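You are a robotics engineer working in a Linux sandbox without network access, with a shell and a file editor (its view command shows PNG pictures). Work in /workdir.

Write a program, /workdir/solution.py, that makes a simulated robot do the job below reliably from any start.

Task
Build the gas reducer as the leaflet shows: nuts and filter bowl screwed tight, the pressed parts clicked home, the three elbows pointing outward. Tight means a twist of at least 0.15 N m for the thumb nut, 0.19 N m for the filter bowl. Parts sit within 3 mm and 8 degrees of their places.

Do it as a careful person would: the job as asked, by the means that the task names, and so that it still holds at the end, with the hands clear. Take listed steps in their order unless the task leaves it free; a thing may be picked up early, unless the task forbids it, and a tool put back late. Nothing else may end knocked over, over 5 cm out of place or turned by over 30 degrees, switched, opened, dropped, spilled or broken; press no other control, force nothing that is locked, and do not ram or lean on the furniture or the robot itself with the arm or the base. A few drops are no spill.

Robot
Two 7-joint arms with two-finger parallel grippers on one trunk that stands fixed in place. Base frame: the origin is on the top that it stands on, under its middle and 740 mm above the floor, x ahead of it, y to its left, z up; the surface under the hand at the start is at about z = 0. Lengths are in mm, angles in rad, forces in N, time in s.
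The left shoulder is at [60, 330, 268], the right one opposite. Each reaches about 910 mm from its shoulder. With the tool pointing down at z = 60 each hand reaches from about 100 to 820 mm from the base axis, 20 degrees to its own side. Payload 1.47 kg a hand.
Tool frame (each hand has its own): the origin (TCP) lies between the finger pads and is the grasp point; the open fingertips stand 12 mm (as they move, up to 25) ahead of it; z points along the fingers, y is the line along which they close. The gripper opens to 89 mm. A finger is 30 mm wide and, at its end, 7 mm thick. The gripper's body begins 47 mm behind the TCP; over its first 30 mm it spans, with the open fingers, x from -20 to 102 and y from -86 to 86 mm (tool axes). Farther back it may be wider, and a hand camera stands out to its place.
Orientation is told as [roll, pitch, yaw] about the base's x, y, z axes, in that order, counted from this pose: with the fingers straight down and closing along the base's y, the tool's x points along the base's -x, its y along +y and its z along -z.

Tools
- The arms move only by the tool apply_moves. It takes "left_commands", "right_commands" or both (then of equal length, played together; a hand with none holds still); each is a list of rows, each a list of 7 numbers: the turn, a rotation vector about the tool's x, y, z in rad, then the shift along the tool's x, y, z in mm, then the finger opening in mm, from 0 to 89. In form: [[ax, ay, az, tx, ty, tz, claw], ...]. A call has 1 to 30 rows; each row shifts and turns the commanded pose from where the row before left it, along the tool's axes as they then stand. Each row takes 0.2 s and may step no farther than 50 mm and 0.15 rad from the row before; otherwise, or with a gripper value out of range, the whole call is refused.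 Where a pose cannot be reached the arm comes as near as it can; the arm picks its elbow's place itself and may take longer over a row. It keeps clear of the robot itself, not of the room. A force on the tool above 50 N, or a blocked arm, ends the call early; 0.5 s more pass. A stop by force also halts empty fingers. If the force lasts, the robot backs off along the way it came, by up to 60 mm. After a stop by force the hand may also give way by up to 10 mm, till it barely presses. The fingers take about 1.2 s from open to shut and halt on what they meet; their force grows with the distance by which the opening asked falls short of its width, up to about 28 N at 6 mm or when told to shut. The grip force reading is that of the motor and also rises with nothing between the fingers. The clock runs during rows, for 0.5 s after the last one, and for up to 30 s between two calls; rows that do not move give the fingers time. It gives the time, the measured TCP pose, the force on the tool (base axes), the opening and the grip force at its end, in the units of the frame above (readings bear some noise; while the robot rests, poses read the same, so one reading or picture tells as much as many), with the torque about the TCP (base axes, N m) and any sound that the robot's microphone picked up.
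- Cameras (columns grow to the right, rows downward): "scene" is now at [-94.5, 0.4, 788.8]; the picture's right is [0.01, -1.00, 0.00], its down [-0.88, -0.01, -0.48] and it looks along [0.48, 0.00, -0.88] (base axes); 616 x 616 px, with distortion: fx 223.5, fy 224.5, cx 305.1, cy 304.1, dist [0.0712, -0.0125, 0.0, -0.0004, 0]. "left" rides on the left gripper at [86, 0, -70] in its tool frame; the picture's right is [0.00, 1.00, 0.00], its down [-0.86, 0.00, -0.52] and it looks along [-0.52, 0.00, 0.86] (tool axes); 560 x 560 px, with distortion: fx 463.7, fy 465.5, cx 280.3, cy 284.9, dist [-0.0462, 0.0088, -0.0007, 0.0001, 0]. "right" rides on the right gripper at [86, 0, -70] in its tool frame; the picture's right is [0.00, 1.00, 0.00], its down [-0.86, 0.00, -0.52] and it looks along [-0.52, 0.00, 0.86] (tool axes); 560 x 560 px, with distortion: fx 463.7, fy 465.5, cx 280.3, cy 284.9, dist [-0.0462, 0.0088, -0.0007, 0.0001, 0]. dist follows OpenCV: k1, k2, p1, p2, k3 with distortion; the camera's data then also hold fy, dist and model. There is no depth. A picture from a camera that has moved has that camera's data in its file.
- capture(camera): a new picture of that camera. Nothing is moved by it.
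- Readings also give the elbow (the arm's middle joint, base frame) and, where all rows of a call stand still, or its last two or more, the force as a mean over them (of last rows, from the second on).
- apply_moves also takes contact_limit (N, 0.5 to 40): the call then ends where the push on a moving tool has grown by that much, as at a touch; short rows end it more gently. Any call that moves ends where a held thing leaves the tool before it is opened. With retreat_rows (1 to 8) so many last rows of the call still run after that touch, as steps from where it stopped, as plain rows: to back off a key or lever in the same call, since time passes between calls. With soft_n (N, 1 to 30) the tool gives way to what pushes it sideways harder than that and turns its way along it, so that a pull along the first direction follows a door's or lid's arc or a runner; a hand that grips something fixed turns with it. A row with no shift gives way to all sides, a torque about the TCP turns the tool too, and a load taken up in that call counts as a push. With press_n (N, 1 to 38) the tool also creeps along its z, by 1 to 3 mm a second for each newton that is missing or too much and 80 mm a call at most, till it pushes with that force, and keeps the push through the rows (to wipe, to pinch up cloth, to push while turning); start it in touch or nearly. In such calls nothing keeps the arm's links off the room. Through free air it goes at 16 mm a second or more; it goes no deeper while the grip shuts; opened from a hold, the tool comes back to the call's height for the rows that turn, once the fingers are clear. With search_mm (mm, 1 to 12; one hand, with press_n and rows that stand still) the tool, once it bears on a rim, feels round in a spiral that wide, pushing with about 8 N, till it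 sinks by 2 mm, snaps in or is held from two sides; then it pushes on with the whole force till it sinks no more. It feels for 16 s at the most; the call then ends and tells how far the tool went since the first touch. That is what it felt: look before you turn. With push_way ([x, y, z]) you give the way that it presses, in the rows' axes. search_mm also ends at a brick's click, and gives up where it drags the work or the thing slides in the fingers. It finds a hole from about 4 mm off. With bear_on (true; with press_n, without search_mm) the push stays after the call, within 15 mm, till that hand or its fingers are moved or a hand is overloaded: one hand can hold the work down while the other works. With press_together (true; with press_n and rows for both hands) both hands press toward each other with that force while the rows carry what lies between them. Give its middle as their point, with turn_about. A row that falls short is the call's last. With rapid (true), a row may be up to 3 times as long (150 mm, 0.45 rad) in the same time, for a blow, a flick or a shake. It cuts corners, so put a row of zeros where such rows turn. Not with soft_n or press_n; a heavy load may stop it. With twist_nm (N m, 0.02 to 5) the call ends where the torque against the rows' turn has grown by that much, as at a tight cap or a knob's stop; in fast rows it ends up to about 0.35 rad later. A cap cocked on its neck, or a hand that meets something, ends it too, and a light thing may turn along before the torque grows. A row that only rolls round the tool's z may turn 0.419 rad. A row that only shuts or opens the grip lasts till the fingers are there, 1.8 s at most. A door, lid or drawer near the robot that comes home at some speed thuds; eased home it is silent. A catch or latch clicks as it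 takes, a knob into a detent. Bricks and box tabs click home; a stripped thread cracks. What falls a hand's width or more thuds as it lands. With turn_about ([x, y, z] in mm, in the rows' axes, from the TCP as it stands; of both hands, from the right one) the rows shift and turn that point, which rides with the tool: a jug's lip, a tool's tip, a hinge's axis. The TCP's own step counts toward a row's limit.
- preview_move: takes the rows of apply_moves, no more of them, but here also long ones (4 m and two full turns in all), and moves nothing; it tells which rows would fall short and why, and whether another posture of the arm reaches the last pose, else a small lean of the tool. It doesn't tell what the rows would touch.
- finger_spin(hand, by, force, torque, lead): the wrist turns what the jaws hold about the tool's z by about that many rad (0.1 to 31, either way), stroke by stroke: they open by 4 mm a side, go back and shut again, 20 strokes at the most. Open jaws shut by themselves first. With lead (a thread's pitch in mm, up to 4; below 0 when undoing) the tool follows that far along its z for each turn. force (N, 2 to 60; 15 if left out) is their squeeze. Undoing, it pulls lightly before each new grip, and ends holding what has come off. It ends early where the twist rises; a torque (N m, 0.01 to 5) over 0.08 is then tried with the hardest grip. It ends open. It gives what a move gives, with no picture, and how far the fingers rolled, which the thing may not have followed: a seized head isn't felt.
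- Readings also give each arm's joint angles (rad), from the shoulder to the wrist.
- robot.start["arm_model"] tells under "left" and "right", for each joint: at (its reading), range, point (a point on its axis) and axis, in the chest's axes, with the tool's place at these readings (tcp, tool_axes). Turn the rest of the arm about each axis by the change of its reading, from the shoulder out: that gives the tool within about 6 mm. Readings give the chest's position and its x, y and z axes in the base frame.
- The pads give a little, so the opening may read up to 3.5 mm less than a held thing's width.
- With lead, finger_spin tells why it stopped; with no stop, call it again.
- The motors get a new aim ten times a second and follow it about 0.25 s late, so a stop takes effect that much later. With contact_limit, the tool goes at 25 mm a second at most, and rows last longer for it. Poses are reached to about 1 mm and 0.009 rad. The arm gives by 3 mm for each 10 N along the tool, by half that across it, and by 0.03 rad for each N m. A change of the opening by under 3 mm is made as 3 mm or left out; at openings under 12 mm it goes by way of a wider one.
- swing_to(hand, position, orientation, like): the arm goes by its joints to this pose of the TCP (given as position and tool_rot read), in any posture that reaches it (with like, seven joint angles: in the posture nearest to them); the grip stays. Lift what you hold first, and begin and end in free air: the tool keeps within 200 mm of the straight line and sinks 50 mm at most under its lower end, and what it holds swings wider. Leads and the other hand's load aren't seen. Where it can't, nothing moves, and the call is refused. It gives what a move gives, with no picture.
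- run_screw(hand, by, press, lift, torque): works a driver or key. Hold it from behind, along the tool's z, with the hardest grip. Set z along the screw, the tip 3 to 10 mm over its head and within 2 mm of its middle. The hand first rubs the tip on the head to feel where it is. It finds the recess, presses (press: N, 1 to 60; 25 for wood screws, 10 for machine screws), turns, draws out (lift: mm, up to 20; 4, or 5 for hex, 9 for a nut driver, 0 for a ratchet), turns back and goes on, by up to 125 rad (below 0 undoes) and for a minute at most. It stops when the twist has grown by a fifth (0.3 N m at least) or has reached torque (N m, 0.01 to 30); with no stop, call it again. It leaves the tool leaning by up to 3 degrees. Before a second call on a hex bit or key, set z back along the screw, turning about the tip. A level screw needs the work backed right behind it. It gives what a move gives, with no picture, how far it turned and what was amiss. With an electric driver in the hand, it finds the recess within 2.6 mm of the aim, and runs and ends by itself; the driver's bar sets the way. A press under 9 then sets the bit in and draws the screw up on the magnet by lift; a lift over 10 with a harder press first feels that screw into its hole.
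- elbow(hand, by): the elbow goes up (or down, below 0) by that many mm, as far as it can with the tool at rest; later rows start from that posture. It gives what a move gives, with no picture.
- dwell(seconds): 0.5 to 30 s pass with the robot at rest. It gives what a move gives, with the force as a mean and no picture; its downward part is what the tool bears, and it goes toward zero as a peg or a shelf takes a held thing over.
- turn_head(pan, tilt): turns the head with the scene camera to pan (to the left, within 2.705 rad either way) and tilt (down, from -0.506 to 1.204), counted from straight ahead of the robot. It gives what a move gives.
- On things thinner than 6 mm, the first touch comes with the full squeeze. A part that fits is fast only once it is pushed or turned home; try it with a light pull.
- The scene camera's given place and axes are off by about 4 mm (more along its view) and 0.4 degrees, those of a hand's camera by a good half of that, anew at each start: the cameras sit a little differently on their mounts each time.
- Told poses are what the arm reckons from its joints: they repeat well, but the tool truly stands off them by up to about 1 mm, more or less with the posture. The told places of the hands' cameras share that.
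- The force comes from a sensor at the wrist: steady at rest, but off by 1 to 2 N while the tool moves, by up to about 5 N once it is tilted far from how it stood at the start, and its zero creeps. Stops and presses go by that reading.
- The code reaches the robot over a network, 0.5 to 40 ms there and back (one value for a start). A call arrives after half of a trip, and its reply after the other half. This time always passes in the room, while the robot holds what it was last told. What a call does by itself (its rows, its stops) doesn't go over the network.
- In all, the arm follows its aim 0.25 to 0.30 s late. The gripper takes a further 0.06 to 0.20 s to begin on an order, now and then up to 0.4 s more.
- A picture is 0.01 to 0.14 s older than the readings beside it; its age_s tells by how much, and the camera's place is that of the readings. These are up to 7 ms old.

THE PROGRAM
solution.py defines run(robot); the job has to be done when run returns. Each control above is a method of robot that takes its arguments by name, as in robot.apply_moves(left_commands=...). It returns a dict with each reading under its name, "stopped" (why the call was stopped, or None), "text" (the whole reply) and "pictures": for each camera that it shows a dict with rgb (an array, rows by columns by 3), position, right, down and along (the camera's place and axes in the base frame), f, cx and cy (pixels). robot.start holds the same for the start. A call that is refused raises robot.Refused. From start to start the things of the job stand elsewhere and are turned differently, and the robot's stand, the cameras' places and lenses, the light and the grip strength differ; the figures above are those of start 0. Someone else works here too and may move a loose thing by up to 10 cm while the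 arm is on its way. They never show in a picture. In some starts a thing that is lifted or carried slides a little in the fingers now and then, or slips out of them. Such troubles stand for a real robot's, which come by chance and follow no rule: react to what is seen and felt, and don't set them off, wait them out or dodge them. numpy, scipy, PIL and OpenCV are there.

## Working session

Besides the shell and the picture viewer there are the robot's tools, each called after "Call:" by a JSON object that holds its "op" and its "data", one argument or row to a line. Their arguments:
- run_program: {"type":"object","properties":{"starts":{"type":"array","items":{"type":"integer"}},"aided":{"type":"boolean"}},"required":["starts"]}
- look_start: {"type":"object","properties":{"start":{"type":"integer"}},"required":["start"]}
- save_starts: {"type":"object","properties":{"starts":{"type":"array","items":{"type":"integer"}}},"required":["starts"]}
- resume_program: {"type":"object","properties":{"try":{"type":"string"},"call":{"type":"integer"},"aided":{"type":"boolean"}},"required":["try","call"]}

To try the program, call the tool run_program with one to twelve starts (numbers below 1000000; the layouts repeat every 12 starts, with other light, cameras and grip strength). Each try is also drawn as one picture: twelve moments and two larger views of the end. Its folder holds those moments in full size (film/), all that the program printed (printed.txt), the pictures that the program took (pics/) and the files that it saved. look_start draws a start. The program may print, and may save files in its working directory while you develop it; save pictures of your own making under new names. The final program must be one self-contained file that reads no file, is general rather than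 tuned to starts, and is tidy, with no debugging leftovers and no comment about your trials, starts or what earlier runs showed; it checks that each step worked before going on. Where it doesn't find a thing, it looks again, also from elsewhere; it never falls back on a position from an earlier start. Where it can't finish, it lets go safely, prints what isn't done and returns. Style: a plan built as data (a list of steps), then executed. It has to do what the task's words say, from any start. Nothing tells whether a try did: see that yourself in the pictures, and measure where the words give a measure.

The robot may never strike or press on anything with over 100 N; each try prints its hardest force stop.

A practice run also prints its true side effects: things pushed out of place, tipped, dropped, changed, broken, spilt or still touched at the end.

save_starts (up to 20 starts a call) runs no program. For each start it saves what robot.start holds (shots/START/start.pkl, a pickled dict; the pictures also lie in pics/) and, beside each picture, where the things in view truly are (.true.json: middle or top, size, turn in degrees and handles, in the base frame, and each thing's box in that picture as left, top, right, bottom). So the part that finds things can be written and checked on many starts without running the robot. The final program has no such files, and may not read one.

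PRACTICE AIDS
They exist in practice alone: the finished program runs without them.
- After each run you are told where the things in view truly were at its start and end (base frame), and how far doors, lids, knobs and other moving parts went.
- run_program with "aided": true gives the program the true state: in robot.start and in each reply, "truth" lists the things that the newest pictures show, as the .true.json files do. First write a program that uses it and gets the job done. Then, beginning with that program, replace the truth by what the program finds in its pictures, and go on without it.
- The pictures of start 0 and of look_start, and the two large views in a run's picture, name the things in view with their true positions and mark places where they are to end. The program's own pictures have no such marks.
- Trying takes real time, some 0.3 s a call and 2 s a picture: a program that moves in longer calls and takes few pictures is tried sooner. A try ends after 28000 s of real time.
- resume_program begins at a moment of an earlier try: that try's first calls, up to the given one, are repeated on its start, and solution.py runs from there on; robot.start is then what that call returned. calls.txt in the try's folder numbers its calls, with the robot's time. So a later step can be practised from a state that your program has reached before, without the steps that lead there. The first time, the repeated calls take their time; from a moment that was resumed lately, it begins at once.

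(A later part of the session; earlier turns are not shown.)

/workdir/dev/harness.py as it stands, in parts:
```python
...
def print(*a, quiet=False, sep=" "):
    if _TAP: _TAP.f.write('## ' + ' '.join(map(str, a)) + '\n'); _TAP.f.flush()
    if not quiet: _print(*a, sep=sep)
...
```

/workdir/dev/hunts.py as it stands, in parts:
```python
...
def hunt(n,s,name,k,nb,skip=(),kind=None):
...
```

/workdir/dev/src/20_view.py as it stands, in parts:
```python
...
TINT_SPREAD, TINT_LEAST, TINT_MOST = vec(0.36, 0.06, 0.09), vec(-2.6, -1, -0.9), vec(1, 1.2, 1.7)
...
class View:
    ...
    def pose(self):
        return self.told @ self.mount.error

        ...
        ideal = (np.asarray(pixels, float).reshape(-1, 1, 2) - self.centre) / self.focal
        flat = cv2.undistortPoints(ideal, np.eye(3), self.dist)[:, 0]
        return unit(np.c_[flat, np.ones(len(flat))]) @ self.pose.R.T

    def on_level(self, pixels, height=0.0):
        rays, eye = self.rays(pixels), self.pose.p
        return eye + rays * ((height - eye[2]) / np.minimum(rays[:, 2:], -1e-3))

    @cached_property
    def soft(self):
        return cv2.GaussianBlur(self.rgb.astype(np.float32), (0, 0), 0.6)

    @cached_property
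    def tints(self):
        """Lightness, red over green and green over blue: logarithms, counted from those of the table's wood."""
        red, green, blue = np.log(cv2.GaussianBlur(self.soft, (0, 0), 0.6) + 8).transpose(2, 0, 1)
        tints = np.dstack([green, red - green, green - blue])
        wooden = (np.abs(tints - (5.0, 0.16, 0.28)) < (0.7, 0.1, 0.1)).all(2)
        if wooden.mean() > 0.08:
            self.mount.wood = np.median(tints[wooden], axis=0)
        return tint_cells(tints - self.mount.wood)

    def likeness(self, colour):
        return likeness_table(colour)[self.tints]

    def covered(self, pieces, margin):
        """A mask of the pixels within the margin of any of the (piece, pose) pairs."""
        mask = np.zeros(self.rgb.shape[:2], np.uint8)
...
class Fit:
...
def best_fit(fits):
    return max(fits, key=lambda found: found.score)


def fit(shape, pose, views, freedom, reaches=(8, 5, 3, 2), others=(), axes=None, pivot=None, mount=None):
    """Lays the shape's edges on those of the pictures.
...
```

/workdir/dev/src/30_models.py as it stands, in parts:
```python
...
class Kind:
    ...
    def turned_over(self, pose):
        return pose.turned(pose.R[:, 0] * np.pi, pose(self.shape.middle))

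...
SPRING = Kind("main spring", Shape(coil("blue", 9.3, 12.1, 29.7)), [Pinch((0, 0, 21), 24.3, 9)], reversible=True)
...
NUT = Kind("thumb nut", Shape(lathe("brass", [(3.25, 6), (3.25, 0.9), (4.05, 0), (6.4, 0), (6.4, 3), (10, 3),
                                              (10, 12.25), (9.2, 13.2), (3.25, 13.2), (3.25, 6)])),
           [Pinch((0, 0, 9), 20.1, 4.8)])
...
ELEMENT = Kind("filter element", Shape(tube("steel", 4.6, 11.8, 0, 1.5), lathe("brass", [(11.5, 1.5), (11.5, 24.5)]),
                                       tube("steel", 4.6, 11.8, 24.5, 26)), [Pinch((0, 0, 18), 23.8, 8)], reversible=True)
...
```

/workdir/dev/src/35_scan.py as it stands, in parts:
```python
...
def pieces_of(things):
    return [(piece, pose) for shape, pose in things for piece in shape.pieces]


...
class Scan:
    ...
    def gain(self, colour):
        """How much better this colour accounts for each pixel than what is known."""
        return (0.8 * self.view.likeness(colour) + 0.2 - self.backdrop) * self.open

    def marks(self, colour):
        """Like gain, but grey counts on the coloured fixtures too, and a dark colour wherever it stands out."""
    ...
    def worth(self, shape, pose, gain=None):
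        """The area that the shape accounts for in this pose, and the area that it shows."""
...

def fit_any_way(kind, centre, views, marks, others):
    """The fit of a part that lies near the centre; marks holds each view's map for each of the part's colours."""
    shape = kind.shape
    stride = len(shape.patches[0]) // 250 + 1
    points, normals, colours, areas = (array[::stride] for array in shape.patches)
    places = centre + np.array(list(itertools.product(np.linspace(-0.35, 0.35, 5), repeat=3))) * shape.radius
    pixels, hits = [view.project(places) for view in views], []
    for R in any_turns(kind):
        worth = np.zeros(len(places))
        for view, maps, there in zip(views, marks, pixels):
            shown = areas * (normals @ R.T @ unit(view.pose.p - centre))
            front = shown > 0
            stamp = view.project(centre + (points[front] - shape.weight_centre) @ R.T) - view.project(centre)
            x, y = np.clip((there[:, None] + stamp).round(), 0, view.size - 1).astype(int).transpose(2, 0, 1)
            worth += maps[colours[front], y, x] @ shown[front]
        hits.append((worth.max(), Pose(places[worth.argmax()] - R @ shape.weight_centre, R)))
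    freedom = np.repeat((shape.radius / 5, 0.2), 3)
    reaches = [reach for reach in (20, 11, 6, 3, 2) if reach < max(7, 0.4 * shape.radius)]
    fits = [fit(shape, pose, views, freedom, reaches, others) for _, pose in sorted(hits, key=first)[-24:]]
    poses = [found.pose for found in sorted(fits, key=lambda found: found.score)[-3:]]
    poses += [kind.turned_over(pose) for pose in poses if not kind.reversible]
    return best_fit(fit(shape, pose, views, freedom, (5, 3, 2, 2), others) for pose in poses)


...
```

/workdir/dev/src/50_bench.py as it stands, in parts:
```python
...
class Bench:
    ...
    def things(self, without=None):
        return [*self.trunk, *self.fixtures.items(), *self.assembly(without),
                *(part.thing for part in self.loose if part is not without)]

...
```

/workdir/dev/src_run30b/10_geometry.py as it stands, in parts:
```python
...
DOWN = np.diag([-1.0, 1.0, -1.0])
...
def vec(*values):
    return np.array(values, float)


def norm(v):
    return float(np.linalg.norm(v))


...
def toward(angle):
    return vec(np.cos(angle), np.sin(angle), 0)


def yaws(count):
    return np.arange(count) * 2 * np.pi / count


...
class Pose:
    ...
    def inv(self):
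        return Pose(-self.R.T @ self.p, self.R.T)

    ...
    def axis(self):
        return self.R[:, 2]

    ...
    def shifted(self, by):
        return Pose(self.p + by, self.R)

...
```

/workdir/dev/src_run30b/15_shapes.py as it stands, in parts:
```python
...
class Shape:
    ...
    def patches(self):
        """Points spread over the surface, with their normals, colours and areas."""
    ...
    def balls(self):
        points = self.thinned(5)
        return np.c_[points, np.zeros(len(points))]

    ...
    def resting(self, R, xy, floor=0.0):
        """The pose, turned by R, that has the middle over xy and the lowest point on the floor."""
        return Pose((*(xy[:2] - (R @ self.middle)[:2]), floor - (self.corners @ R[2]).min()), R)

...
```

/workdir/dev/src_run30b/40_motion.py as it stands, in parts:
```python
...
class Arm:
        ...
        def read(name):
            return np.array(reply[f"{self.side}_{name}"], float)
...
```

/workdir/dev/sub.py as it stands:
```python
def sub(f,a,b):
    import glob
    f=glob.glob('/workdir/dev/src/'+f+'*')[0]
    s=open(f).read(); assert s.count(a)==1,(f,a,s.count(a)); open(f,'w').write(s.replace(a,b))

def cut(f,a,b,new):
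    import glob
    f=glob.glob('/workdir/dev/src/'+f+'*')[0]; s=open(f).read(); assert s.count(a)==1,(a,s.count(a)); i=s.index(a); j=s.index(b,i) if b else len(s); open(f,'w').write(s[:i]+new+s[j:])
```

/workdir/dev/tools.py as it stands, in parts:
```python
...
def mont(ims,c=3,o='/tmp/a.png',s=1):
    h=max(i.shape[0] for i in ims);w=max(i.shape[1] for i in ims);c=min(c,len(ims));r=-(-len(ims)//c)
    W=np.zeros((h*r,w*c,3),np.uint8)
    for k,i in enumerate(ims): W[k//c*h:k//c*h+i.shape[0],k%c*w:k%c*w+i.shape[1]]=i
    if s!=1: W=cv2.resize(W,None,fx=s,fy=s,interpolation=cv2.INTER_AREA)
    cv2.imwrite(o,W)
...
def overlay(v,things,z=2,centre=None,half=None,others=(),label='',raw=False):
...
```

```bash
cd /workdir && cat dev/tools.py dev/hunts.py dev/sub.py dev/mkstate.py; ls dev; ls
```

```text
import glob,pickle,sys,os,json,time
for _f in sorted(glob.glob('/workdir/dev/src/*.py')): exec(compile(open(_f).read(),_f,'exec'))
np.set_printoptions(precision=2,suppress=True,linewidth=170)
def load(f): return pickle.load(open(f,'rb'))
def campose(d):
    U,_,V=np.linalg.svd(np.array([d['right'],d['down'],d['along']]).T); return Pose(d['position'],U@V)
def Kof(d): return np.array([[d['f'],0,d['cx']],[0,d['fy'],d['cy']],[0,0,1]])
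def proj(d,P,corr=None):
    C=campose(d) if corr is None else campose(d)@corr
    X=C.inv(np.reshape(P,(-1,3)));x,y=X[:,0]/X[:,2],X[:,1]/X[:,2];k1,k2,p1,p2,k3=d['dist'];r=x*x+y*y;g=1+r*(k1+r*(k2+r*k3))
    return np.c_[d['f']*(x*g+2*p1*x*y+p2*(r+2*x*x))+d['cx'],d['fy']*(y*g+p1*(r+2*y*y)+2*p2*x*y)+d['cy']]
def ortho(d,o,ex,ey,xr,yr,s=6,step=10,corr=None,gamma=1,label=''):
    xs=np.arange(xr[0],xr[1],1/s);ys=np.arange(yr[1],yr[0],-1/s);X,Y=np.meshgrid(xs,ys)
    uv=proj(d,o+X[...,None]*ex+Y[...,None]*ey,corr).reshape(*X.shape,2).astype(np.float32)
    im=cv2.remap(np.ascontiguousarray(d['rgb'][...,::-1]),uv[...,0],uv[...,1],cv2.INTER_CUBIC)
    im=(255*(im/255.)**gamma).astype(np.uint8);ov=im.copy()
    for x in np.arange(np.ceil(xr[0]/step)*step,xr[1],step): c=int(round((x-xr[0])*s));cv2.line(ov,(c,0),(c,9999),(255,255,0),1)
    for y in np.arange(np.ceil(yr[0]/step)*step,yr[1],step): c=int(round((yr[1]-y)*s));cv2.line(ov,(0,c),(9999,c),(255,255,0),1)
    im=cv2.addWeighted(im,.7,ov,.3,0)
    for x in np.arange(np.ceil(xr[0]/step)*step,xr[1],step): cv2.putText(im,'%g'%x,(int((x-xr[0])*s)+1,im.shape[0]-3),0,.38,(0,0,255),1)
    for y in np.arange(np.ceil(yr[0]/step)*step,yr[1],step): cv2.putText(im,'%g'%y,(1,int((yr[1]-y)*s)-1),0,.38,(0,0,255),1)
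    cv2.putText(im,label,(40,14),0,.5,(0,255,255),1)
    return im
def mont(ims,c=3,o='/tmp/a.png',s=1):
    h=max(i.shape[0] for i in ims);w=max(i.shape[1] for i in ims);c=min(c,len(ims));r=-(-len(ims)//c)
    W=np.zeros((h*r,w*c,3),np.uint8)
    for k,i in enumerate(ims): W[k//c*h:k//c*h+i.shape[0],k%c*w:k%c*w+i.shape[1]]=i
    if s!=1: W=cv2.resize(W,None,fx=s,fy=s,interpolation=cv2.INTER_AREA)
    cv2.imwrite(o,W)
def toolpose(st,h): return Pose(st[h+'_position'],Rotation.from_euler('xyz',st[h+'_tool_rot']).as_matrix()@DOWN)
def rundir(n,start=None):
    return sorted(glob.glob(f'/workdir/runs/{int(n):03d}_start{"*" if start is None else start}'))[0]
class Run:
    def __init__(s,n,start=None):
        s.dir=rundir(n,start); s.shots=load(s.dir+'/shots.pkl')
        s.files=sorted((f for f in glob.glob(s.dir+'/pics/*.png') if not os.path.basename(f).startswith('000_')),key=lambda f:int(os.path.basename(f).split('_')[0]))
        s.files=s.files[len(s.files)-len(s.shots):]
        s.mounts={h:Mount() for h in('left','right','scene')}
        for sh in s.shots:
            if 'mount' in sh: s.mounts[sh['cam']].error=Pose(*sh['mount']);s.mounts[sh['cam']].zoom=sh.get('zoom',1)
    def pic(s,i):
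        d=json.load(open(s.files[i][:-3]+'json'));d['rgb']=cv2.imread(s.files[i])[...,::-1];return d
    def view(s,i):
        sh=s.shots[i];v=View(s.pic(i),s.mounts[sh['cam']],Pose(*sh['tool']) if 'tool' in sh else None,sh.get('opening'));v.index=i;v.truth=sh['truth'];return v
    def show(s,idx,c=4,sc=.7,o='/tmp/a.png',crop=None,z=1):
        ims=[]
        for i in idx:
            im=cv2.imread(s.files[i])
            if s.shots[i]['cam']!='scene': im=im[::-1,::-1]
            if crop: im=im[crop[1]:crop[3],crop[0]:crop[2]]
            im=cv2.resize(np.ascontiguousarray(im),None,fx=sc,fy=sc,interpolation=cv2.INTER_AREA if sc<1 else cv2.INTER_CUBIC)
            cv2.putText(im,f"{i} {s.shots[i].get('by','')}",(3,14),0,.5,(0,255,255),1);ims.append(im)
        mont(ims,c,o)
def overlay(v,things,z=2,centre=None,half=None,others=(),label='',raw=False):
    im=v.rgb[...,::-1]
    o=np.zeros(2)
    if centre is not None:
        c=v.project(np.array([centre]))[0];o=np.round(c-half);im=cv2.warpAffine(im,np.array([[1,0,-o[0]],[0,1,-o[1]]]),(2*half,2*half))
    im=cv2.resize(np.ascontiguousarray(im),None,fx=z,fy=z,interpolation=cv2.INTER_CUBIC)
    im=(255*(im/255.)**.8).astype(np.uint8)
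    for k,(sh,po) in enumerate([] if raw else things):
        i=v.contour(sh,po,[t for j,t in enumerate(things) if j!=k]+list(others))
        for u in ((v.project(po(sh.points[i]))-o+.5)*z-.5).round().astype(int):
            if 0<=u[0]<im.shape[1] and 0<=u[1]<im.shape[0]: im[u[1]:u[1]+1+(z>1),u[0]:u[0]+1+(z>1)]=[(0,255,0),(255,0,255),(255,255,0)][k%3]
    if v.tool: im=np.ascontiguousarray(im[::-1,::-1])
    cv2.putText(im,label,(3,14),0,.45,(0,0,0),3);cv2.putText(im,label,(3,14),0,.45,(0,255,255),1)
    return im
def vortho(r,i,*a,**k):
    m=r.mounts[r.shots[i]['cam']];d=r.pic(i);return ortho(d,*a,corr=m.error,**k)
def fitparams(make,par,groups,free,reaches=(4,3,2,2),prior=.02):
    """groups: list of (views,pose,others). Fits the named shape parameters."""
    global spread
    par=dict(par);sp=spread
    for reach in reaches:
        log=[]
        def rec(a,b,s):
            p,o,l=sp(a,b,s);log.append((o,((p-a[o])*(b-a)[o]).sum(1)/((b-a)[o]**2).sum(1),l));return p,o,l
        spread=rec;sh=make(**par)
        D=[]
        for k in free:
            it=iter(log)
            def rep(a,b,s):
                o,t,l=next(it);return a[o]+(b-a)[o]*t[:,None],o,l
            spread=rep;D.append((make(**{**par,k:par[k]+.01}).points-sh.points)/.01)
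        spread=sp;Js=[];rs=[];ws=[]
        for views,pose,others in groups:
            for v in views:
                i=v.contour(sh,pose,others);m=v.match(sh,pose,i,reach);r=m.misses(pose,Pose());P=m.points;J=[]
                for d in D: m.points=P+d[i]*.01;J.append((m.misses(pose,Pose())-r)/.01)
                Js.append(np.array(J).T);rs.append(r);ws.append(m.trust*m.lengths)
        J=np.vstack(Js);r=np.concatenate(rs);w0=np.concatenate(ws);left=r
        for _ in range(4):
            w=w0/(1+(left/(.35*reach))**2)**2;st=-np.linalg.solve((J.T*w)@J+np.eye(len(free))*prior*100,(J.T*w)@r);left=r+J@st
        for k,s in zip(free,st): par[k]=round(par[k]+float(s),2)
    return par
def cal0(r):
    B,M=load('/workdir/dev/cal0z.pkl')
    for h in M: r.mounts[h].error=Pose(*M[h][:2])
    return r
KN={k.name:k for k in list(globals().values()) if isinstance(k,Kind)};KN['reducer cover']=COVER
def truths(r):
    T=[]
    for sh in r.shots:
        for t in sh['truth'] or []:
            if not any(t['name']==u['name'] and norm(np.subtract(t['centre'],u['centre']))<5 for u in T): T.append(t)
    return T
class FakeRobot:
    class Refused(Exception): pass
    def __init__(s,start): s.start=start
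def jobof(n,start):
    S=load(rundir(n,start)+'/state.pkl');j=Job(FakeRobot(S['start']));j.outline=S['outline']
    j.fixtures={globals()[k]:Pose(*v) for k,v in S['fixtures'].items()}
    j.loose=[Part(KN[k],Pose(*p),{KN[k]:1.},w) for k,p,w in S['loose']];return j
def near(r,xy,lo=0,hi=9999,n=4,name=None):
    c=[]
    for i,sh in enumerate(r.shots):
        if 'tool' in sh and lo<=i<=hi:
            T=Pose(*sh['tool']); d=np.subtract(xy,T(LENS_PLACE))
            if angle_between(d,T.R@LENS_WAY)<0.4: c.append((round(norm(d)),i))
    return sorted(c)[:n]
def after(run,st,text,k=0):
    import re
    L=open(rundir(run,st)+'/log.txt').read().split(text)[k+1]
    return int(re.search(r'-> #(\d+)',L).group(1))
"""Offline hunts on the pictures of run 31."""
exec(open('/workdir/dev/tools.py').read()); import re
def dbg(*a): print('    ',*a[1:])
def huntsets(n,s):
    out=[];cur=[];name=None;done=[];failed=False
    for l in open(rundir(n,s)+'/log.txt'):
        if l.startswith('## ====='): name=l[9:].strip()
        if l.startswith('## body'):
            v=list(map(float,re.findall(r'-?\d+\.?\d*(?:e[-+]\d+)?',l)))
            if v[4]>.35 and v[5]>400: body=flat_pose(*v[:4])
        if '-> #' in l: shot=int(l.split('-> #')[1].split()[0])
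        if l.startswith('## stand'):
            if cur and shot!=cur[-1]+1: cur=[]
            cur.append(shot)
            if len(cur)==4: out.append((name,cur,body)); cur=[]
    return out
def hunt(n,s,name,k,nb,skip=(),kind=None):
    r=Run(n,s); j=jobof(n,s); kind=KN[kind or name]
    for i in (3,6,8,9,10): r.view(i).tints
    H=[h for h in huntsets(n,s) if h[0]==name and norm((r.view(h[1][0]).on_level(vec(280,285),120)[0]-h[2].p)[:2])<20]
    _,shots,j.fixtures[BODY]=H[k]; j.built={d:d.at(d.seat) for i,d in enumerate(PLAN[:nb]) if i not in skip}
    t=time.time(); scans=[Scan(r.view(i),j.outline,[(LEAFLET,j.fixtures[LEAFLET])],[(BODY,j.body),(BLOCK,j.fixtures[BLOCK])]+j.assembly()) for i in shots]
    f=find_fallen(kind,scans,perches(kind.shape,scans[0].fixtures,j.body.p,150 if kind is COVER else 110))
    print(s,kind.name,shots,'->',f.pose(kind.shape.middle),f.pose.R[2],round(f.score,2),f'{time.time()-t:.0f}s',flush=True)
    return j,f,scans
if sys.argv[0].endswith('hunts.py'):
    hunt(31,5,'main spring',0,5); hunt(31,5,'cover',0,5); hunt(31,5,'ring magnet',0,14,range(5,13)); hunt(31,0,'thumb nut',0,8); hunt(31,3,'thumb nut',0,9); hunt(31,9,'thumb nut',0,11); hunt(31,9,'valve lever',0,2); hunt(31,4,'filter element',0,13,range(8,12))
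def sub(f,a,b):
    import glob
    f=glob.glob('/workdir/dev/src/'+f+'*')[0]
    s=open(f).read(); assert s.count(a)==1,(f,a,s.count(a)); open(f,'w').write(s.replace(a,b))

def cut(f,a,b,new):
    import glob
    f=glob.glob('/workdir/dev/src/'+f+'*')[0]; s=open(f).read(); assert s.count(a)==1,(a,s.count(a)); i=s.index(a); j=s.index(b,i) if b else len(s); open(f,'w').write(s[:i]+new+s[j:])
"""mkstate.py RUN START: prints restore(robot, n_built) for resume experiments."""
exec(open('/workdir/dev/tools.py').read())
n,s=map(int,sys.argv[1:3]); S=load(rundir(n,s)+'/state.pkl'); r=Run(n,s)
P=lambda p:f'Pose({np.array(p[0]).tolist()},{np.array(p[1]).tolist()})'
print('def restore(robot, built):\n    job = Job(robot)')
print(f'    job.outline = np.array({S["outline"].tolist()}, np.float32)')
print('    job.fixtures = {'+','.join(f'{k}:{P(v)}' for k,v in S['fixtures'].items())+'}')
for i,h in enumerate(('left','right')): print(f'    job.arms[{i}].mount.error = {P((r.mounts[h].error.p,r.mounts[h].error.R))}')
print('    KN = {k.name: k for k in KINDS}')
print('    job.loose = ['+','.join(f'Part(KN["{k}"],{P(p)},{{KN["{k}"]:1.}},{w})' for k,p,w in S['loose'])+']')
print('    job.loose = [p for p in job.loose if any(s.kind is p.kind for s in PLAN[built:])]')
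print('    job.built = {s: s.at(s.seat) for s in PLAN[:built]}\n    return job')
base0.py
build.sh
cal0.pkl
cal0z.pkl
dry.py
dryrests.py
e1.py
e10.py
e11.py
e12.py
e2.py
e3.py
e4.py
e5.py
e6.py
e7.py
e8.py
e9.py
faults.py
fitbody.py
fitparts.py
flips.py
harness.py
holds.py
holdset.py
hunts.py
measures.py
mkstate.py
mont.py
pickset.py
presses.py
remeasure.py
sec.sh
slips.py
src
src_run23
src_run30b
sub.py
testscan.py
tools.py
__pycache__
dev
pics
runs
shots
solution.py
start0
```

```bash
cd /workdir && diff dev/src_run30b/35_scan.py dev/src/35_scan.py; ls runs | tail -22; grep -n "def marks" -A16 runs/031_start0*/solution.py 2>/dev/null | head -40; grep -n "def marks" -A16 solution.py
```

```text
54a55,65
> def other_way_up(kind, pose, views, freedom, others):
>     """The part's pose turned over, provided that the pictures clearly favour it."""
>     fits = []
>     for _ in range(4):
>         fits.append(fit(kind.shape, pose, views, freedom, (8, 5, 3, 2), others))
>         pose = kind.turned_over(fits[-1].pose)
>     same, over = best_fit(fits[::2]), best_fit(fits[1::2])
>     dbg('flip', round(same.score, 2), round(over.score, 2))
>     return over.pose if over.score > max(same.score + 0.03, 0.45) else None
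> 
> 
77c88
<         self.gain = lru_cache(maxsize=None)(self.gain)
---
>         self.gain, self.marks = map(lru_cache(maxsize=None), (self.gain, self.marks))
96,98c107
<         """Like gain, but black counts on the grey fixtures too, where it is clearly darker than what is round it."""
<         if colour != "black":
<             return self.gain(colour)
---
>         """Like gain, but grey counts on the coloured fixtures too, and a dark colour wherever it stands out."""
100,101d108
<         lightness = TINT_LEAST[0] + view.tints[0] * TINT_SPREAD[0] / 3
<         around = np.minimum(ndimage.grey_closing(lightness, int(30 * view.focal[0] / view.pose.p[2])), -0.3)
103,104c110,117
<         dark = view.likeness(colour) * np.clip((around - lightness) / 0.45, 0, 1)
<         return np.float32(np.maximum(self.gain(colour), (1.8 * dark - 0.8) * (self.open & ~known)))
---
>         if colour in ("black", "blue"):
>             lightness = TINT_LEAST[0] + view.tints[0] * TINT_SPREAD[0] / 3
>             around = np.minimum(ndimage.grey_closing(lightness, int(30 * view.focal[0] / view.pose.p[2])), -0.3)
>             strange = np.clip((around - lightness) / 0.45, 0, 1) * (~known | (colour == "blue"))
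>         else:
>             strange = ~known * (1 - view.likeness("slate"))
>         return np.float32(np.maximum(self.gain(colour), (1.8 * view.likeness(colour) * strange - 0.8
>                                                          - view.likeness("wood")) * self.open))
132c145
<     def worth(self, shape, pose):
---
>     def worth(self, shape, pose, gain=None):
133a147
>         gain = gain or self.gain
139,140c153
<         gains = sum(self.view.sample(self.gain(name), pixels) * (colours[shown] == k)
<                     for k, name in enumerate(shape.palette))
---
>         gains = sum(self.view.sample(gain(name), pixels) * (colours[shown] == k) for k, name in enumerate(shape.palette))
237,238c250,252
<     freedom = (3, 3, 3, 0.2, 0.2, 0.2)
<     fits = [fit(shape, pose, views, freedom, (6, 3, 2), others) for _, pose in sorted(hits, key=first)[-24:]]
---
>     freedom = np.repeat((shape.radius / 5, 0.2), 3)
>     reaches = [reach for reach in (20, 11, 6, 3, 2) if reach < max(7, 0.4 * shape.radius)]
>     fits = [fit(shape, pose, views, freedom, reaches, others) for _, pose in sorted(hits, key=first)[-24:]]
244,245c258,269
< def find_fallen(kind, scans):
<     """The best fit, in pictures from several sides, of a part that has fallen onto one of their fixtures."""
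---
> def perches(shape, fixtures, centre, reach):
>     """Where within reach of the centre the shape's middle may be when it lies on the table or on a fixture."""
>     steps = np.arange(-reach, reach, 4)
>     tops = [np.array(list(itertools.product(steps + centre[0], steps + centre[1], [0])))]
>     tops = np.vstack(tops + [pose(stand.patches[0][stand.patches[1][:, 2] > 0.5]) for stand, pose in fixtures])
>     tops = tops[np.linalg.norm((tops - centre)[:, :2], axis=1) < reach]
>     cells = np.vstack([tops + EZ * height for height in (shape.half.min(), shape.half.max())])
>     return np.unique((cells / 4).round(), axis=0) * 4
> 
> 
> def find_fallen(kind, scans, cells):
>     """The best fit, in pictures from several sides, of a part that lies in any way at one of the cells."""
248,250d271
<     tops = np.vstack([pose(stand.patches[0][stand.patches[1][:, 2] > 0.5]) for stand, pose in fixtures])
<     cells = np.vstack([tops + EZ * height for height in (shape.half.min(), shape.half.max())])
<     cells = np.unique((cells / 4).round(), axis=0) * 4
257c278
<     while len(fits) < 7 and votes.max() > 0.2 and fits[-1].score < 0.65:
---
>     while len(fits) < 7 and votes.max(initial=0) > 0.2 and fits[-1].score < 0.68:
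259c280
<         votes[np.linalg.norm(cells - centre, axis=1) < shape.radius] = 0
---
>         votes[np.linalg.norm(cells - centre, axis=1) < min(shape.radius, 25)] = 0
261,263c282,284
<         plain = found.shown > 12 * shape.radius
<         fits.append(found if plain else fits[0])
<         dbg('fallen', centre, found.pose(shape.middle), found.pose.R[2], round(found.score, 2), round(found.shown / shape.radius))
---
>         worth, shown = np.mean([scan.worth(shape, found.pose, scan.marks) for scan in scans], 0)
>         fits.append(found if shown > 0.05 * shape.patches[3].sum() and worth > 0.2 * shown else fits[0])
>         dbg('fallen', centre, found.pose(shape.middle), found.pose.R[2], round(found.score, 2), round(shown / shape.patches[3].sum(), 3), round(worth / max(shown, 1), 2))
028_start47
029_start41
030_start48
030_start50
030_start51
030_start52
030_start54
030_start55
030_start56
030_start57
030_start58
030_start69
031_start0
031_start1
031_start2
031_start3
031_start4
031_start5
031_start6
031_start7
031_start8
031_start9
765:    def marks(self, colour):
766-        """Like gain, but black counts on the grey fixtures too, where it is clearly darker than what is round it."""
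767-        if colour != "black":
768-            return self.gain(colour)
769-        view = self.view
770-        lightness = TINT_LEAST[0] + view.tints[0] * TINT_SPREAD[0] / 3
771-        around = np.minimum(ndimage.grey_closing(lightness, int(30 * view.focal[0] / view.pose.p[2])), -0.3)
772-        known = view.covered([entry for entry in pieces_of(self.fixtures) if entry[0].colour == colour], 3)
773-        dark = view.likeness(colour) * np.clip((around - lightness) / 0.45, 0, 1)
774-        return np.float32(np.maximum(self.gain(colour), (1.8 * dark - 0.8) * (self.open & ~known)))
775-
776-    def placings(self, shape, turns, near, reach, floor=0.0):
777-        """For each turn of the shape: the area that it accounts for at best within reach, and its pose there."""
778-        view = self.view
779-        points, normals, colours, _ = shape.patches
780-        centre, eye = view.project(near[None])[0], view.pose.p
781-        cell = shape.spacing * 1.3
765:    def marks(self, colour):
766-        """Like gain, but black counts on the grey fixtures too, where it is clearly darker than what is round it."""
767-        if colour != "black":
768-            return self.gain(colour)
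769-        view = self.view
770-        lightness = TINT_LEAST[0] + view.tints[0] * TINT_SPREAD[0] / 3
771-        around = np.minimum(ndimage.grey_closing(lightness, int(30 * view.focal[0] / view.pose.p[2])), -0.3)
772-        known = view.covered([entry for entry in pieces_of(self.fixtures) if entry[0].colour == colour], 3)
773-        dark = view.likeness(colour) * np.clip((around - lightness) / 0.45, 0, 1)
774-        return np.float32(np.maximum(self.gain(colour), (1.8 * dark - 0.8) * (self.open & ~known)))
775-
776-    def placings(self, shape, turns, near, reach, floor=0.0):
777-        """For each turn of the shape: the area that it accounts for at best within reach, and its pose there."""
778-        view = self.view
779-        points, normals, colours, _ = shape.patches
780-        centre, eye = view.project(near[None])[0], view.pose.p
781-        cell = shape.spacing * 1.3
```

```bash
cd /workdir && cat > /tmp/ed.py <<'E'
exec(open('/workdir/dev/sub.py').read())
cut('35','    def marks(self, colour):','    def placings','''    def marks(self, colour):
        """Like gain, but grey counts over the coloured fixtures too, and a dark colour wherever it stands out."""
        if colour not in ("grey", "black", "blue"):
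            return self.gain(colour)
        view, alike = self.view, {"grey": ("grey", "slate"), "black": ("black",), "blue": ()}[colour]
        strange = ~view.covered([entry for entry in pieces_of(self.fixtures) if entry[0].colour in alike], 3)
        if colour != "grey":
            lightness = TINT_LEAST[0] + view.tints[0] * TINT_SPREAD[0] / 3
            around = np.minimum(ndimage.grey_closing(lightness, int(30 * view.focal[0] / view.pose.p[2])), -0.3)
            strange = strange * np.clip((around - lightness) / 0.45, 0, 1)
        strange = 1.8 * view.likeness(colour) * strange - 0.8 - view.likeness("wood")
        return np.float32(np.maximum(self.gain(colour), strange * self.open))

''')
E
python3 /tmp/ed.py; time python3 dev/hunts.py
```

```text
     [408. 144.  12.] [416.05 149.23  18.32] [-1.   -0.01  0.01] 0.6 0.157 0.43
     [424. 152.  20.] [417.96 147.64  23.57] [-0.99 -0.01  0.1 ] 0.64 0.158 0.38
     [412. 164.  12.] [421.03 158.29  15.07] [-0.98  0.02  0.17] 0.68 0.163 0.36
5 main spring [59, 60, 61, 62] -> [421.03 158.29  15.07] [-0.98  0.02  0.17] 0.68 6s
     [396. 176.  48.] [402.12 201.32  59.85] [-0.4   0.43  0.81] 0.63 0.187 0.63
     [396. 192.  28.] [402.12 201.32  59.85] [-0.4   0.43  0.81] 0.63 0.187 0.63
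     [416. 176.  32.] [403.   200.44  63.08] [-0.59  0.25  0.76] 0.31 0.178 0.53
     [420. 168.  56.] [402.12 201.32  59.85] [-0.4   0.43  0.81] 0.63 0.187 0.63
     [396. 200.  56.] [402.12 201.32  59.85] [-0.4   0.43  0.81] 0.63 0.187 0.63
     [396. 160.  28.] [402.1  201.36  59.9 ] [-0.34  0.47  0.81] 0.5 0.186 0.61
5 cover [231, 232, 233, 234] -> [402.12 201.32  59.85] [-0.4   0.43  0.81] 0.63 70s
     [368.  20.  36.] [368.99  20.77  31.46] [-1.    0.03 -0.02] 0.53 0.106 0.42
     [324.  20.  40.] [323.34  21.76  43.93] [-1.    0.02  0.07] 0.52 0.18 -0.12
     [272. 100.  36.] [272.99 100.57  31.41] [-1.    0.01 -0.09] 0.56 0.084 0.54
     [416.  84.  72.] [415.67  86.31  68.57] [-0.93  0.02  0.36] 0.41 0.169 -0.18
     [392. 120.  40.] [395.83 117.79  44.34] [-1.   -0.01 -0.05] 0.43 0.137 0.04
     [396. 108.  36.] [395.48 112.77  41.25] [-1.    0.    0.08] 0.34 0.113 0.09
5 ring magnet [415, 416, 417, 418] -> [272.99 100.57  31.41] [-1.    0.01 -0.09] 0.56 11s
     [400.  16.  40.] [398.29  14.21  40.1 ] [-1.   -0.02 -0.02] 0.77 0.124 0.48
0 thumb nut [96, 97, 98, 99] -> [398.29  14.21  40.1 ] [-1.   -0.02 -0.02] 0.77 3s
     [324.  40.  40.] [320.75  42.28  41.89] [-0.86 -0.07 -0.5 ] 0.51 0.185 0.17
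3 thumb nut [132, 133, 134, 135] -> [0.  0.  6.6] [0. 0. 1.] 0.0 3s
     [340.  32.  36.] [338.31  39.5   36.86] [-0.76 -0.13  0.63] 0.48 0.178 0.43
     [340.  44.  40.] [337.65  39.19  38.22] [-0.02  0.01 -1.  ] 0.65 0.179 0.46
9 thumb nut [192, 193, 194, 195] -> [337.65  39.19  38.22] [-0.02  0.01 -1.  ] 0.65 6s
     [268. 136.  20.] [262.43 142.38   8.33] [-0.95 -0.1   0.31] 0.43 0.085 -0.03
     [268. 164.  20.] [262.25 161.66   8.62] [-0.95  0.08 -0.3 ] 0.46 0.088 -0.13
     [356. 100.  32.] [346.01 102.11  42.04] [ 0.17 -0.9  -0.39] 0.79 0.222 0.65
9 valve lever [43, 44, 45, 46] -> [346.01 102.11  42.04] [ 0.17 -0.9  -0.39] 0.79 12s
     [404. 200.  40.] [396.23 199.42  34.39] [-0.89  0.03  0.46] 0.45 0.085 0.27
     [240. 180.  12.] [233.26 172.79  18.8 ] [-0.39 -0.1   0.92] 0.47 0.164 0.46
4 filter element [272, 273, 274, 275] -> [233.26 172.79  18.8 ] [-0.39 -0.1   0.92] 0.47 5s
real	2m1.417s
user	3m32.618s
sys	0m1.692s
```

```bash
cd /workdir && cat > /tmp/t.py <<'E'
import sys; sys.argv=['x']
exec(open('/workdir/dev/hunts.py').read())
j,f,scans=hunt(31,3,'thumb nut',0,9)
print([ (t['centre'],t['size']) for sc in scans[:1] for t in sc.view.truth if t['name']=='thumb nut'])
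views=[s.view for s in scans]; ims=[]
c=vec(322,42,36)
best=best_fit(fit(NUT.shape,NUT.shape.resting(R,c+(dx,dy,0),29),views,(3,3,1,.02,.02,0),(8,5,3,2),scans[0].fixtures) for R in (np.eye(3),DOWN) for dx in (-4,0,4) for dy in (-4,0,4))
print(best.pose(NUT.shape.middle),best.pose.axis,best.score,np.mean([s.worth(NUT.shape,best.pose,s.marks) for s in scans],0))
for s in scans: ims.append(overlay(s.view,[(NUT.shape,best.pose)],3,c,45,scans[0].fixtures))
for s in scans:
    v=copy.copy(s.view); v.rgb=np.dstack([np.uint8(np.clip(s.marks('brass')*127+128,0,255))]*3); ims.append(overlay(v,[],3,c,45))
mont(ims,4)
E
python3 /tmp/t.py
```

```text
     [324.  40.  40.] [320.75  42.28  41.89] [-0.86 -0.07 -0.5 ] 0.51 0.185 0.17
3 thumb nut [132, 133, 134, 135] -> [0.  0.  6.6] [0. 0. 1.] 0.0 4s
[([363.0, -229.0, 7.0], [20.0, 20.0, 13.0]), ([384.0, 139.0, 73.0], [20.0, 20.0, 13.0]), ([347.0, -312.0, 7.0], [20.0, 20.0, 13.0]), ([319.0, 42.0, 37.0], [20.0, 20.0, 13.0])]
[318.83  42.05  36.24] [-0. -0.  1.] 0.8062531661346991 [ 67.25 281.51]
```

View /tmp/a.png

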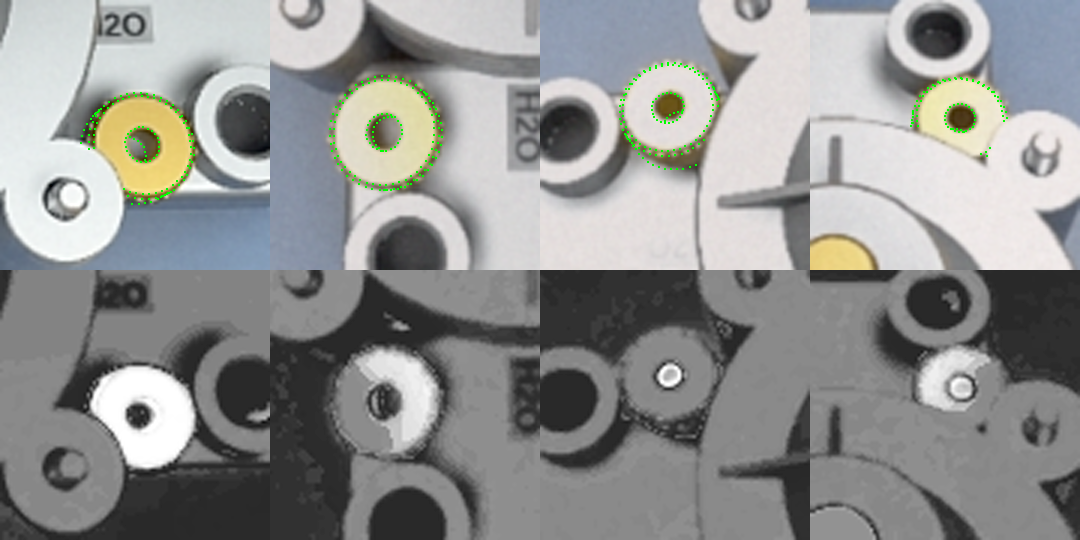

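```bash
cd /workdir && cat > /tmp/ed.py <<'E'
exec(open('/workdir/dev/sub.py').read())
sub('35','''    fits = [fit(shape, pose, views, freedom, reaches, others) for _, pose in sorted(hits, key=first)[-24:]]
''','''    guesses = [pose for _, pose in sorted(hits, key=first)[-20:]]
    if not kind.folds:
        guesses += [pose.shifted(toward(way) * 0.25 * shape.radius) for _, pose in hits if abs(pose.axis[2]) > 0.99
                    for way in yaws(5)]
    fits = [fit(shape, pose, views, freedom, reaches, others) for pose in guesses]
''')
sub('35','''        votes[np.linalg.norm(cells - centre, axis=1) < min(shape.radius, 25)] = 0
        found = fit_any_way(kind, centre, views, marks, fixtures)
''','''        votes[np.linalg.norm(cells - centre, axis=1) < min(shape.radius, 25)] = 0
        found = fit_any_way(kind, centre, views, marks, fixtures)
        if found.score > 0.6:
            votes[np.linalg.norm(cells - centre, axis=1) < shape.radius] = 0
''')
sub('35','worth > 0.2 * shown else fits[0]','worth > 0.15 * shown else fits[0]')
E
python3 /tmp/ed.py; time python3 dev/hunts.py
```

```text
     [408. 144.  12.] [416.05 149.23  18.32] [-1.   -0.01  0.01] 0.6 0.157 0.43
     [424. 152.  20.] [417.96 147.64  23.57] [-0.99 -0.01  0.1 ] 0.64 0.158 0.38
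     [412. 164.  12.] [420.22 155.86  15.57] [-0.09 -0.01  1.  ] 0.6 0.121 0.38
5 main spring [59, 60, 61, 62] -> [417.96 147.64  23.57] [-0.99 -0.01  0.1 ] 0.64 7s
     [396. 176.  48.] [402.12 201.32  59.85] [-0.4   0.43  0.81] 0.63 0.187 0.63
     [376. 144. 108.] [401.11 156.42  87.49] [-0.94 -0.02 -0.35] 0.28 0.118 0.41
5 cover [231, 232, 233, 234] -> [402.12 201.32  59.85] [-0.4   0.43  0.81] 0.63 21s
     [368.  20.  36.] [368.83  20.61  33.62] [ 0.13 -0.02  0.99] 0.57 0.071 0.21
     [324.  20.  40.] [323.87  21.71  35.22] [0.05 0.04 1.  ] 0.53 0.143 -0.06
     [272. 100.  36.] [274.88 100.08  35.48] [-1.    0.02  0.01] 0.53 0.141 0.07
     [416.  84.  72.] [415.67  86.31  68.57] [-0.93  0.02  0.36] 0.41 0.169 -0.18
     [392. 120.  40.] [395.83 117.79  44.34] [-1.   -0.01 -0.05] 0.43 0.137 0.04
     [396. 108.  36.] [395.48 112.77  41.25] [-1.    0.    0.08] 0.34 0.113 0.09
5 ring magnet [415, 416, 417, 418] -> [368.83  20.61  33.62] [ 0.13 -0.02  0.99] 0.57 11s
     [400.  16.  40.] [398.29  14.21  40.1 ] [-1.   -0.02 -0.02] 0.77 0.124 0.48
0 thumb nut [96, 97, 98, 99] -> [398.29  14.21  40.1 ] [-1.   -0.02 -0.02] 0.77 4s
     [324.  40.  40.] [318.94  42.21  36.74] [0.02 0.02 1.  ] 0.82 0.182 0.23
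3 thumb nut [132, 133, 134, 135] -> [318.94  42.21  36.74] [0.02 0.02 1.  ] 0.82 4s
     [340.  32.  36.] [337.64  39.17  38.09] [-0.01  0.   -1.  ] 0.65 0.179 0.46
     [340.  44.  40.] [337.65  39.19  38.22] [-0.02  0.01 -1.  ] 0.65 0.179 0.46
9 thumb nut [192, 193, 194, 195] -> [337.65  39.19  38.22] [-0.02  0.01 -1.  ] 0.65 8s
     [268. 136.  20.] [262.43 142.38   8.33] [-0.95 -0.1   0.31] 0.43 0.085 -0.03
     [268. 164.  20.] [262.25 161.66   8.62] [-0.95  0.08 -0.3 ] 0.46 0.088 -0.13
     [356. 100.  32.] [346.01 102.11  42.04] [ 0.17 -0.9  -0.39] 0.79 0.222 0.65
9 valve lever [43, 44, 45, 46] -> [346.01 102.11  42.04] [ 0.17 -0.9  -0.39] 0.79 11s
     [404. 200.  40.] [396.27 199.58  37.33] [-0.73 -0.02  0.68] 0.45 0.083 0.31
     [240. 180.  12.] [233.26 172.79  18.8 ] [-0.39 -0.1   0.92] 0.47 0.164 0.46
4 filter element [272, 273, 274, 275] -> [233.26 172.79  18.8 ] [-0.39 -0.1   0.92] 0.47 6s
real	1m14.772s
user	2m2.993s
sys	0m1.536s
```

```bash
cd /workdir && cat > /tmp/ed.py <<'E'
exec(open('/workdir/dev/sub.py').read())
sub('15','''    @cached_property
    def weight_centre(self):''','''    @cached_property
    def skin(self):
        return cKDTree(self.patches[0])

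    def gaps(self, points):
        """How far each point lies from the surface; less than 0 for those that are plainly under it."""
        gaps, nearest = self.skin.query(points)
        depths = ((self.patches[0][nearest] - points) * self.patches[1][nearest]).sum(1)
        return np.where(depths > np.maximum(1.5, 0.6 * gaps), -gaps, gaps)

    @cached_property
    def weight_centre(self):''')
cut('35','    fits = [fit(shape, pose, views, freedom, reaches, others) for pose in guesses]','def perches','''    fits = [weighed(shape, fit(shape, pose, views, freedom, reaches, others), others) for pose in guesses]
    poses = [found.pose for found in sorted(fits, key=lambda found: found.score)[-3:]]
    poses += [kind.turned_over(pose) for pose in poses if not kind.reversible]
    return best_fit(weighed(shape, fit(shape, pose, views, freedom, (5, 3, 2, 2), others), others) for pose in poses)


''')
sub('35','def fit_any_way(','''def weighed(shape, found, others):
    """The fit, marked down if it has the shape floating, or sunk into the table or one of the other things."""
    points = found.pose(shape.balls[:, :3])
    gaps = np.min([points[:, 2] + 1.5] + [other.gaps(pose.inv(points)) for other, pose in others], 0)
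    doubt = (gaps < 0).mean() + 0.03 * max(0.0, gaps.min() - 2.5)
    return Fit(found.pose, found.score - doubt, found.shown)


def fit_any_way(''')
E
python3 /tmp/ed.py; sed -i "s/^    return j,f,scans/    print('   truth',[t['centre'] for t in scans[0].view.truth if KN.get(t['name']) is kind])\n    return j,f,scans/" dev/hunts.py; time python3 dev/hunts.py
```

```text
     [408. 144.  12.] [416.05 149.23  18.32] [-1.   -0.01  0.01] 0.6 0.157 0.43
     [424. 152.  20.] [417.96 147.64  23.57] [-0.99 -0.01  0.1 ] 0.64 0.158 0.38
     [412. 164.  12.] [421.14 158.29  15.08] [-0.98 -0.03 -0.19] 0.6 0.163 0.36
5 main spring [59, 60, 61, 62] -> [417.96 147.64  23.57] [-0.99 -0.01  0.1 ] 0.64 6s
   truth [[420.0, 159.0, 20.0]]
     [396. 176.  48.] [402.12 201.32  59.85] [-0.4   0.43  0.81] 0.63 0.187 0.63
     [376. 144. 108.] [401.11 156.42  87.49] [-0.94 -0.02 -0.35] 0.28 0.118 0.41
5 cover [231, 232, 233, 234] -> [402.12 201.32  59.85] [-0.4   0.43  0.81] 0.63 21s
   truth [[403.0, 202.0, 60.0]]
     [368.  20.  36.] [367.17  20.9   40.7 ] [-0.89  0.01  0.45] 0.43 0.154 -0.01
     [324.  20.  40.] [323.34  21.76  43.93] [-1.    0.02  0.07] 0.47 0.18 -0.12
     [272. 100.  36.] [274.4  100.08  42.94] [-0.92 -0.04  0.39] 0.47 0.173 -0.13
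     [416.  84.  72.] [413.24  84.74  66.9 ] [-0.27 -0.04  0.96] 0.31 0.234 -0.32
     [392. 120.  40.] [395.83 117.79  44.34] [-1.   -0.01 -0.05] 0.43 0.137 0.04
     [396. 108.  36.] [397.1  111.62  40.21] [-1.    0.   -0.02] 0.31 0.121 0.04
5 ring magnet [415, 416, 417, 418] -> [0. 0. 5.] [0. 0. 1.] 0.0 12s
   truth [[109.0, 266.0, 10.0]]
     [400.  16.  40.] [398.29  14.21  40.1 ] [-1.   -0.02 -0.02] 0.77 0.124 0.48
0 thumb nut [96, 97, 98, 99] -> [398.29  14.21  40.1 ] [-1.   -0.02 -0.02] 0.77 4s
   truth [[398.0, 14.0, 39.0], [147.0, -79.0, 7.0], [363.0, -329.0, 7.0]]
     [324.  40.  40.] [318.94  42.21  36.74] [0.02 0.02 1.  ] 0.82 0.182 0.23
3 thumb nut [132, 133, 134, 135] -> [318.94  42.21  36.74] [0.02 0.02 1.  ] 0.82 4s
   truth [[363.0, -229.0, 7.0], [384.0, 139.0, 73.0], [347.0, -312.0, 7.0], [319.0, 42.0, 37.0]]
     [340.  32.  36.] [337.64  39.17  38.09] [-0.01  0.   -1.  ] 0.65 0.179 0.46
     [340.  44.  40.] [337.65  39.19  38.22] [-0.02  0.01 -1.  ] 0.65 0.179 0.46
9 thumb nut [192, 193, 194, 195] -> [337.65  39.19  38.22] [-0.02  0.01 -1.  ] 0.65 7s
   truth [[384.0, 139.0, 73.0], [337.0, 39.0, 37.0], [306.0, 61.0, 73.0], [306.0, 139.0, 73.0]]
     [268. 136.  20.] [267.99 139.19  22.31] [ 0.92  0.08 -0.38] 0.33 0.117 -0.26
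     [268. 164.  20.] [264.61 171.74  30.84] [ 1.   -0.02  0.03] 0.33 0.139 -0.18
     [356. 100.  32.] [346.   102.12  42.08] [0.17 0.9  0.39] 0.74 0.222 0.66
9 valve lever [43, 44, 45, 46] -> [346.   102.12  42.08] [0.17 0.9  0.39] 0.74 12s
   truth [[346.0, 102.0, 41.0]]
     [404. 200.  40.] [408.24 200.03  46.43] [-0.35 -0.05  0.94] 0.35 0.151 0.07
     [240. 180.  12.] [231.67 173.36  14.77] [-0.69  0.02  0.72] 0.43 0.195 0.24
4 filter element [272, 273, 274, 275] -> [231.67 173.36  14.77] [-0.69  0.02  0.72] 0.43 6s
   truth [[347.0, 390.0, 11.0]]
real	1m14.511s
user	2m2.338s
sys	0m1.407s
```

```bash
cd /workdir && cat > /tmp/t.py <<'E'
import sys; sys.argv=['x']
exec(open('/workdir/dev/hunts.py').read())
j,f,scans=hunt(31,5,'main spring',0,5)
print([t for t in scans[0].view.truth if t['name']=='main spring'])
views=[s.view for s in scans]; ims=[]
c=vec(420,159,20)
for s in scans: ims.append(overlay(s.view,[(SPRING.shape,f.pose)],2,c,65,scans[0].fixtures))
for s in scans:
    v=copy.copy(s.view); v.rgb=np.dstack([np.uint8(np.clip(s.marks('blue')*127+128,0,255))]*3); ims.append(overlay(v,[],2,c,65))
j,f,scans=hunt(31,4,'filter element',0,13,range(8,12))
c=f.pose(ELEMENT.shape.middle)
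for s in scans: ims.append(overlay(s.view,[(ELEMENT.shape,f.pose)],2,c,65,scans[0].fixtures))
mont(ims,4)
E
python3 /tmp/t.py
```

```text
     [408. 144.  12.] [416.05 149.23  18.32] [-1.   -0.01  0.01] 0.6 0.157 0.43
     [424. 152.  20.] [417.96 147.64  23.57] [-0.99 -0.01  0.1 ] 0.64 0.158 0.38
     [412. 164.  12.] [421.14 158.29  15.08] [-0.98 -0.03 -0.19] 0.6 0.163 0.36
5 main spring [59, 60, 61, 62] -> [417.96 147.64  23.57] [-0.99 -0.01  0.1 ] 0.64 7s
   truth [[420.0, 159.0, 20.0]]
[{'name': 'main spring', 'centre': [420.0, 159.0, 20.0], 'size': [25.0, 24.0, 30.0], 'yaw': -105.0, 'tilt': 90, 'foot_top_z': [4.0, 36.0]}]
     [404. 200.  40.] [408.24 200.03  46.43] [-0.35 -0.05  0.94] 0.35 0.151 0.07
     [240. 180.  12.] [231.67 173.36  14.77] [-0.69  0.02  0.72] 0.43 0.195 0.24
4 filter element [272, 273, 274, 275] -> [231.67 173.36  14.77] [-0.69  0.02  0.72] 0.43 6s
   truth [[347.0, 390.0, 11.0]]
```

View /tmp/a.png

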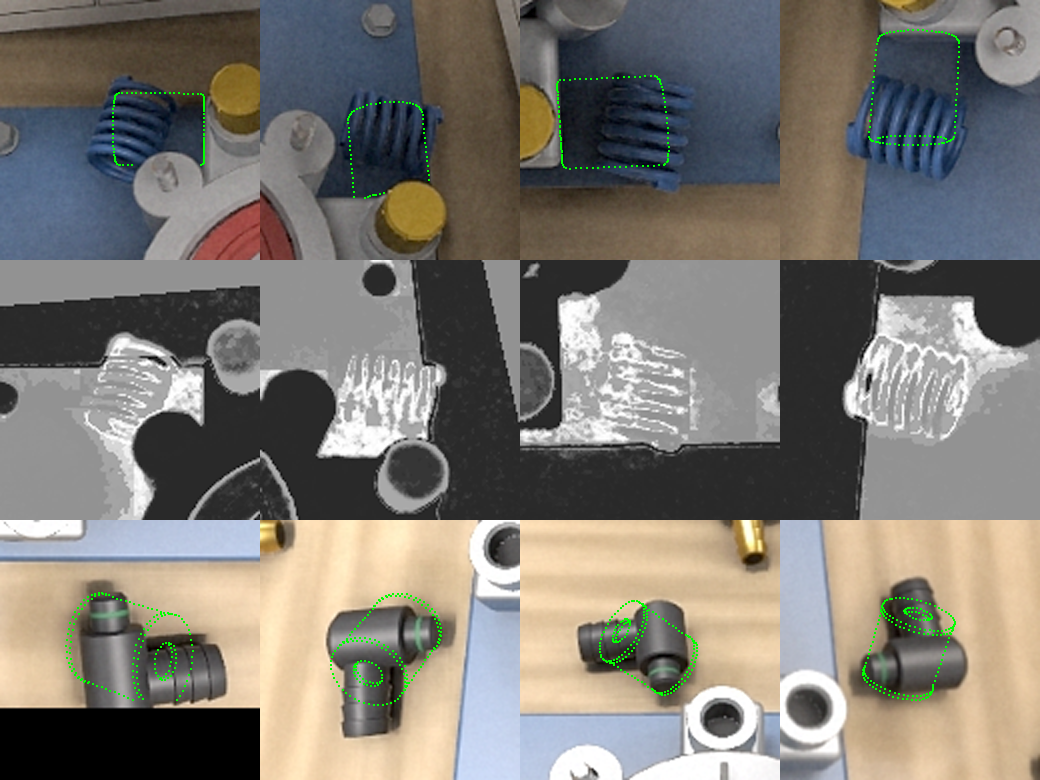

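```bash
cd /workdir && cat > /tmp/ed.py <<'E'
exec(open('/workdir/dev/sub.py').read())
cut('35','    def marks(self, colour):','    def placings','''    def marks(self, colour):
        """Like gain, but also for the fixtures' own colours: grey over blue, blue if rippled, black if it stands out."""
        view = self.view
        lightness, scale = TINT_LEAST[0] + view.tints[0] * TINT_SPREAD[0] / 3, view.focal[0] / view.pose.p[2]

        def off(*colours):
            return ~view.covered([entry for entry in pieces_of(self.fixtures) if entry[0].colour in colours], 3)

        if colour == "grey":
            strange = off("grey", "slate")
        elif colour == "blue":
            pitch = int(6 * scale)
            strange = (ndimage.grey_closing(lightness, pitch) - ndimage.grey_opening(lightness, pitch)) / 0.25 - 0.5
        elif colour == "black":
            around = np.minimum(ndimage.grey_closing(lightness, int(30 * scale)), -0.3)
            strange = off("black") * (around - lightness) / 0.45
        else:
            return self.gain(colour)
        strange = 1.8 * view.likeness(colour) * np.clip(strange, 0, 1) - 0.8 - view.likeness("wood")
        return np.float32(np.maximum(self.gain(colour), strange * self.open))

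''')
E
python3 /tmp/ed.py; sed -i '/31,4/,+2d' /tmp/t.py; python3 /tmp/t.py
```

```text
     [420. 160.  20.] [419.95 158.54  16.97] [-1.    0.03  0.09] 0.71 0.166 0.43
5 main spring [59, 60, 61, 62] -> [419.95 158.54  16.97] [-1.    0.03  0.09] 0.71 3s
   truth [[420.0, 159.0, 20.0]]
[{'name': 'main spring', 'centre': [420.0, 159.0, 20.0], 'size': [25.0, 24.0, 30.0], 'yaw': -105.0, 'tilt': 90, 'foot_top_z': [4.0, 36.0]}]
```

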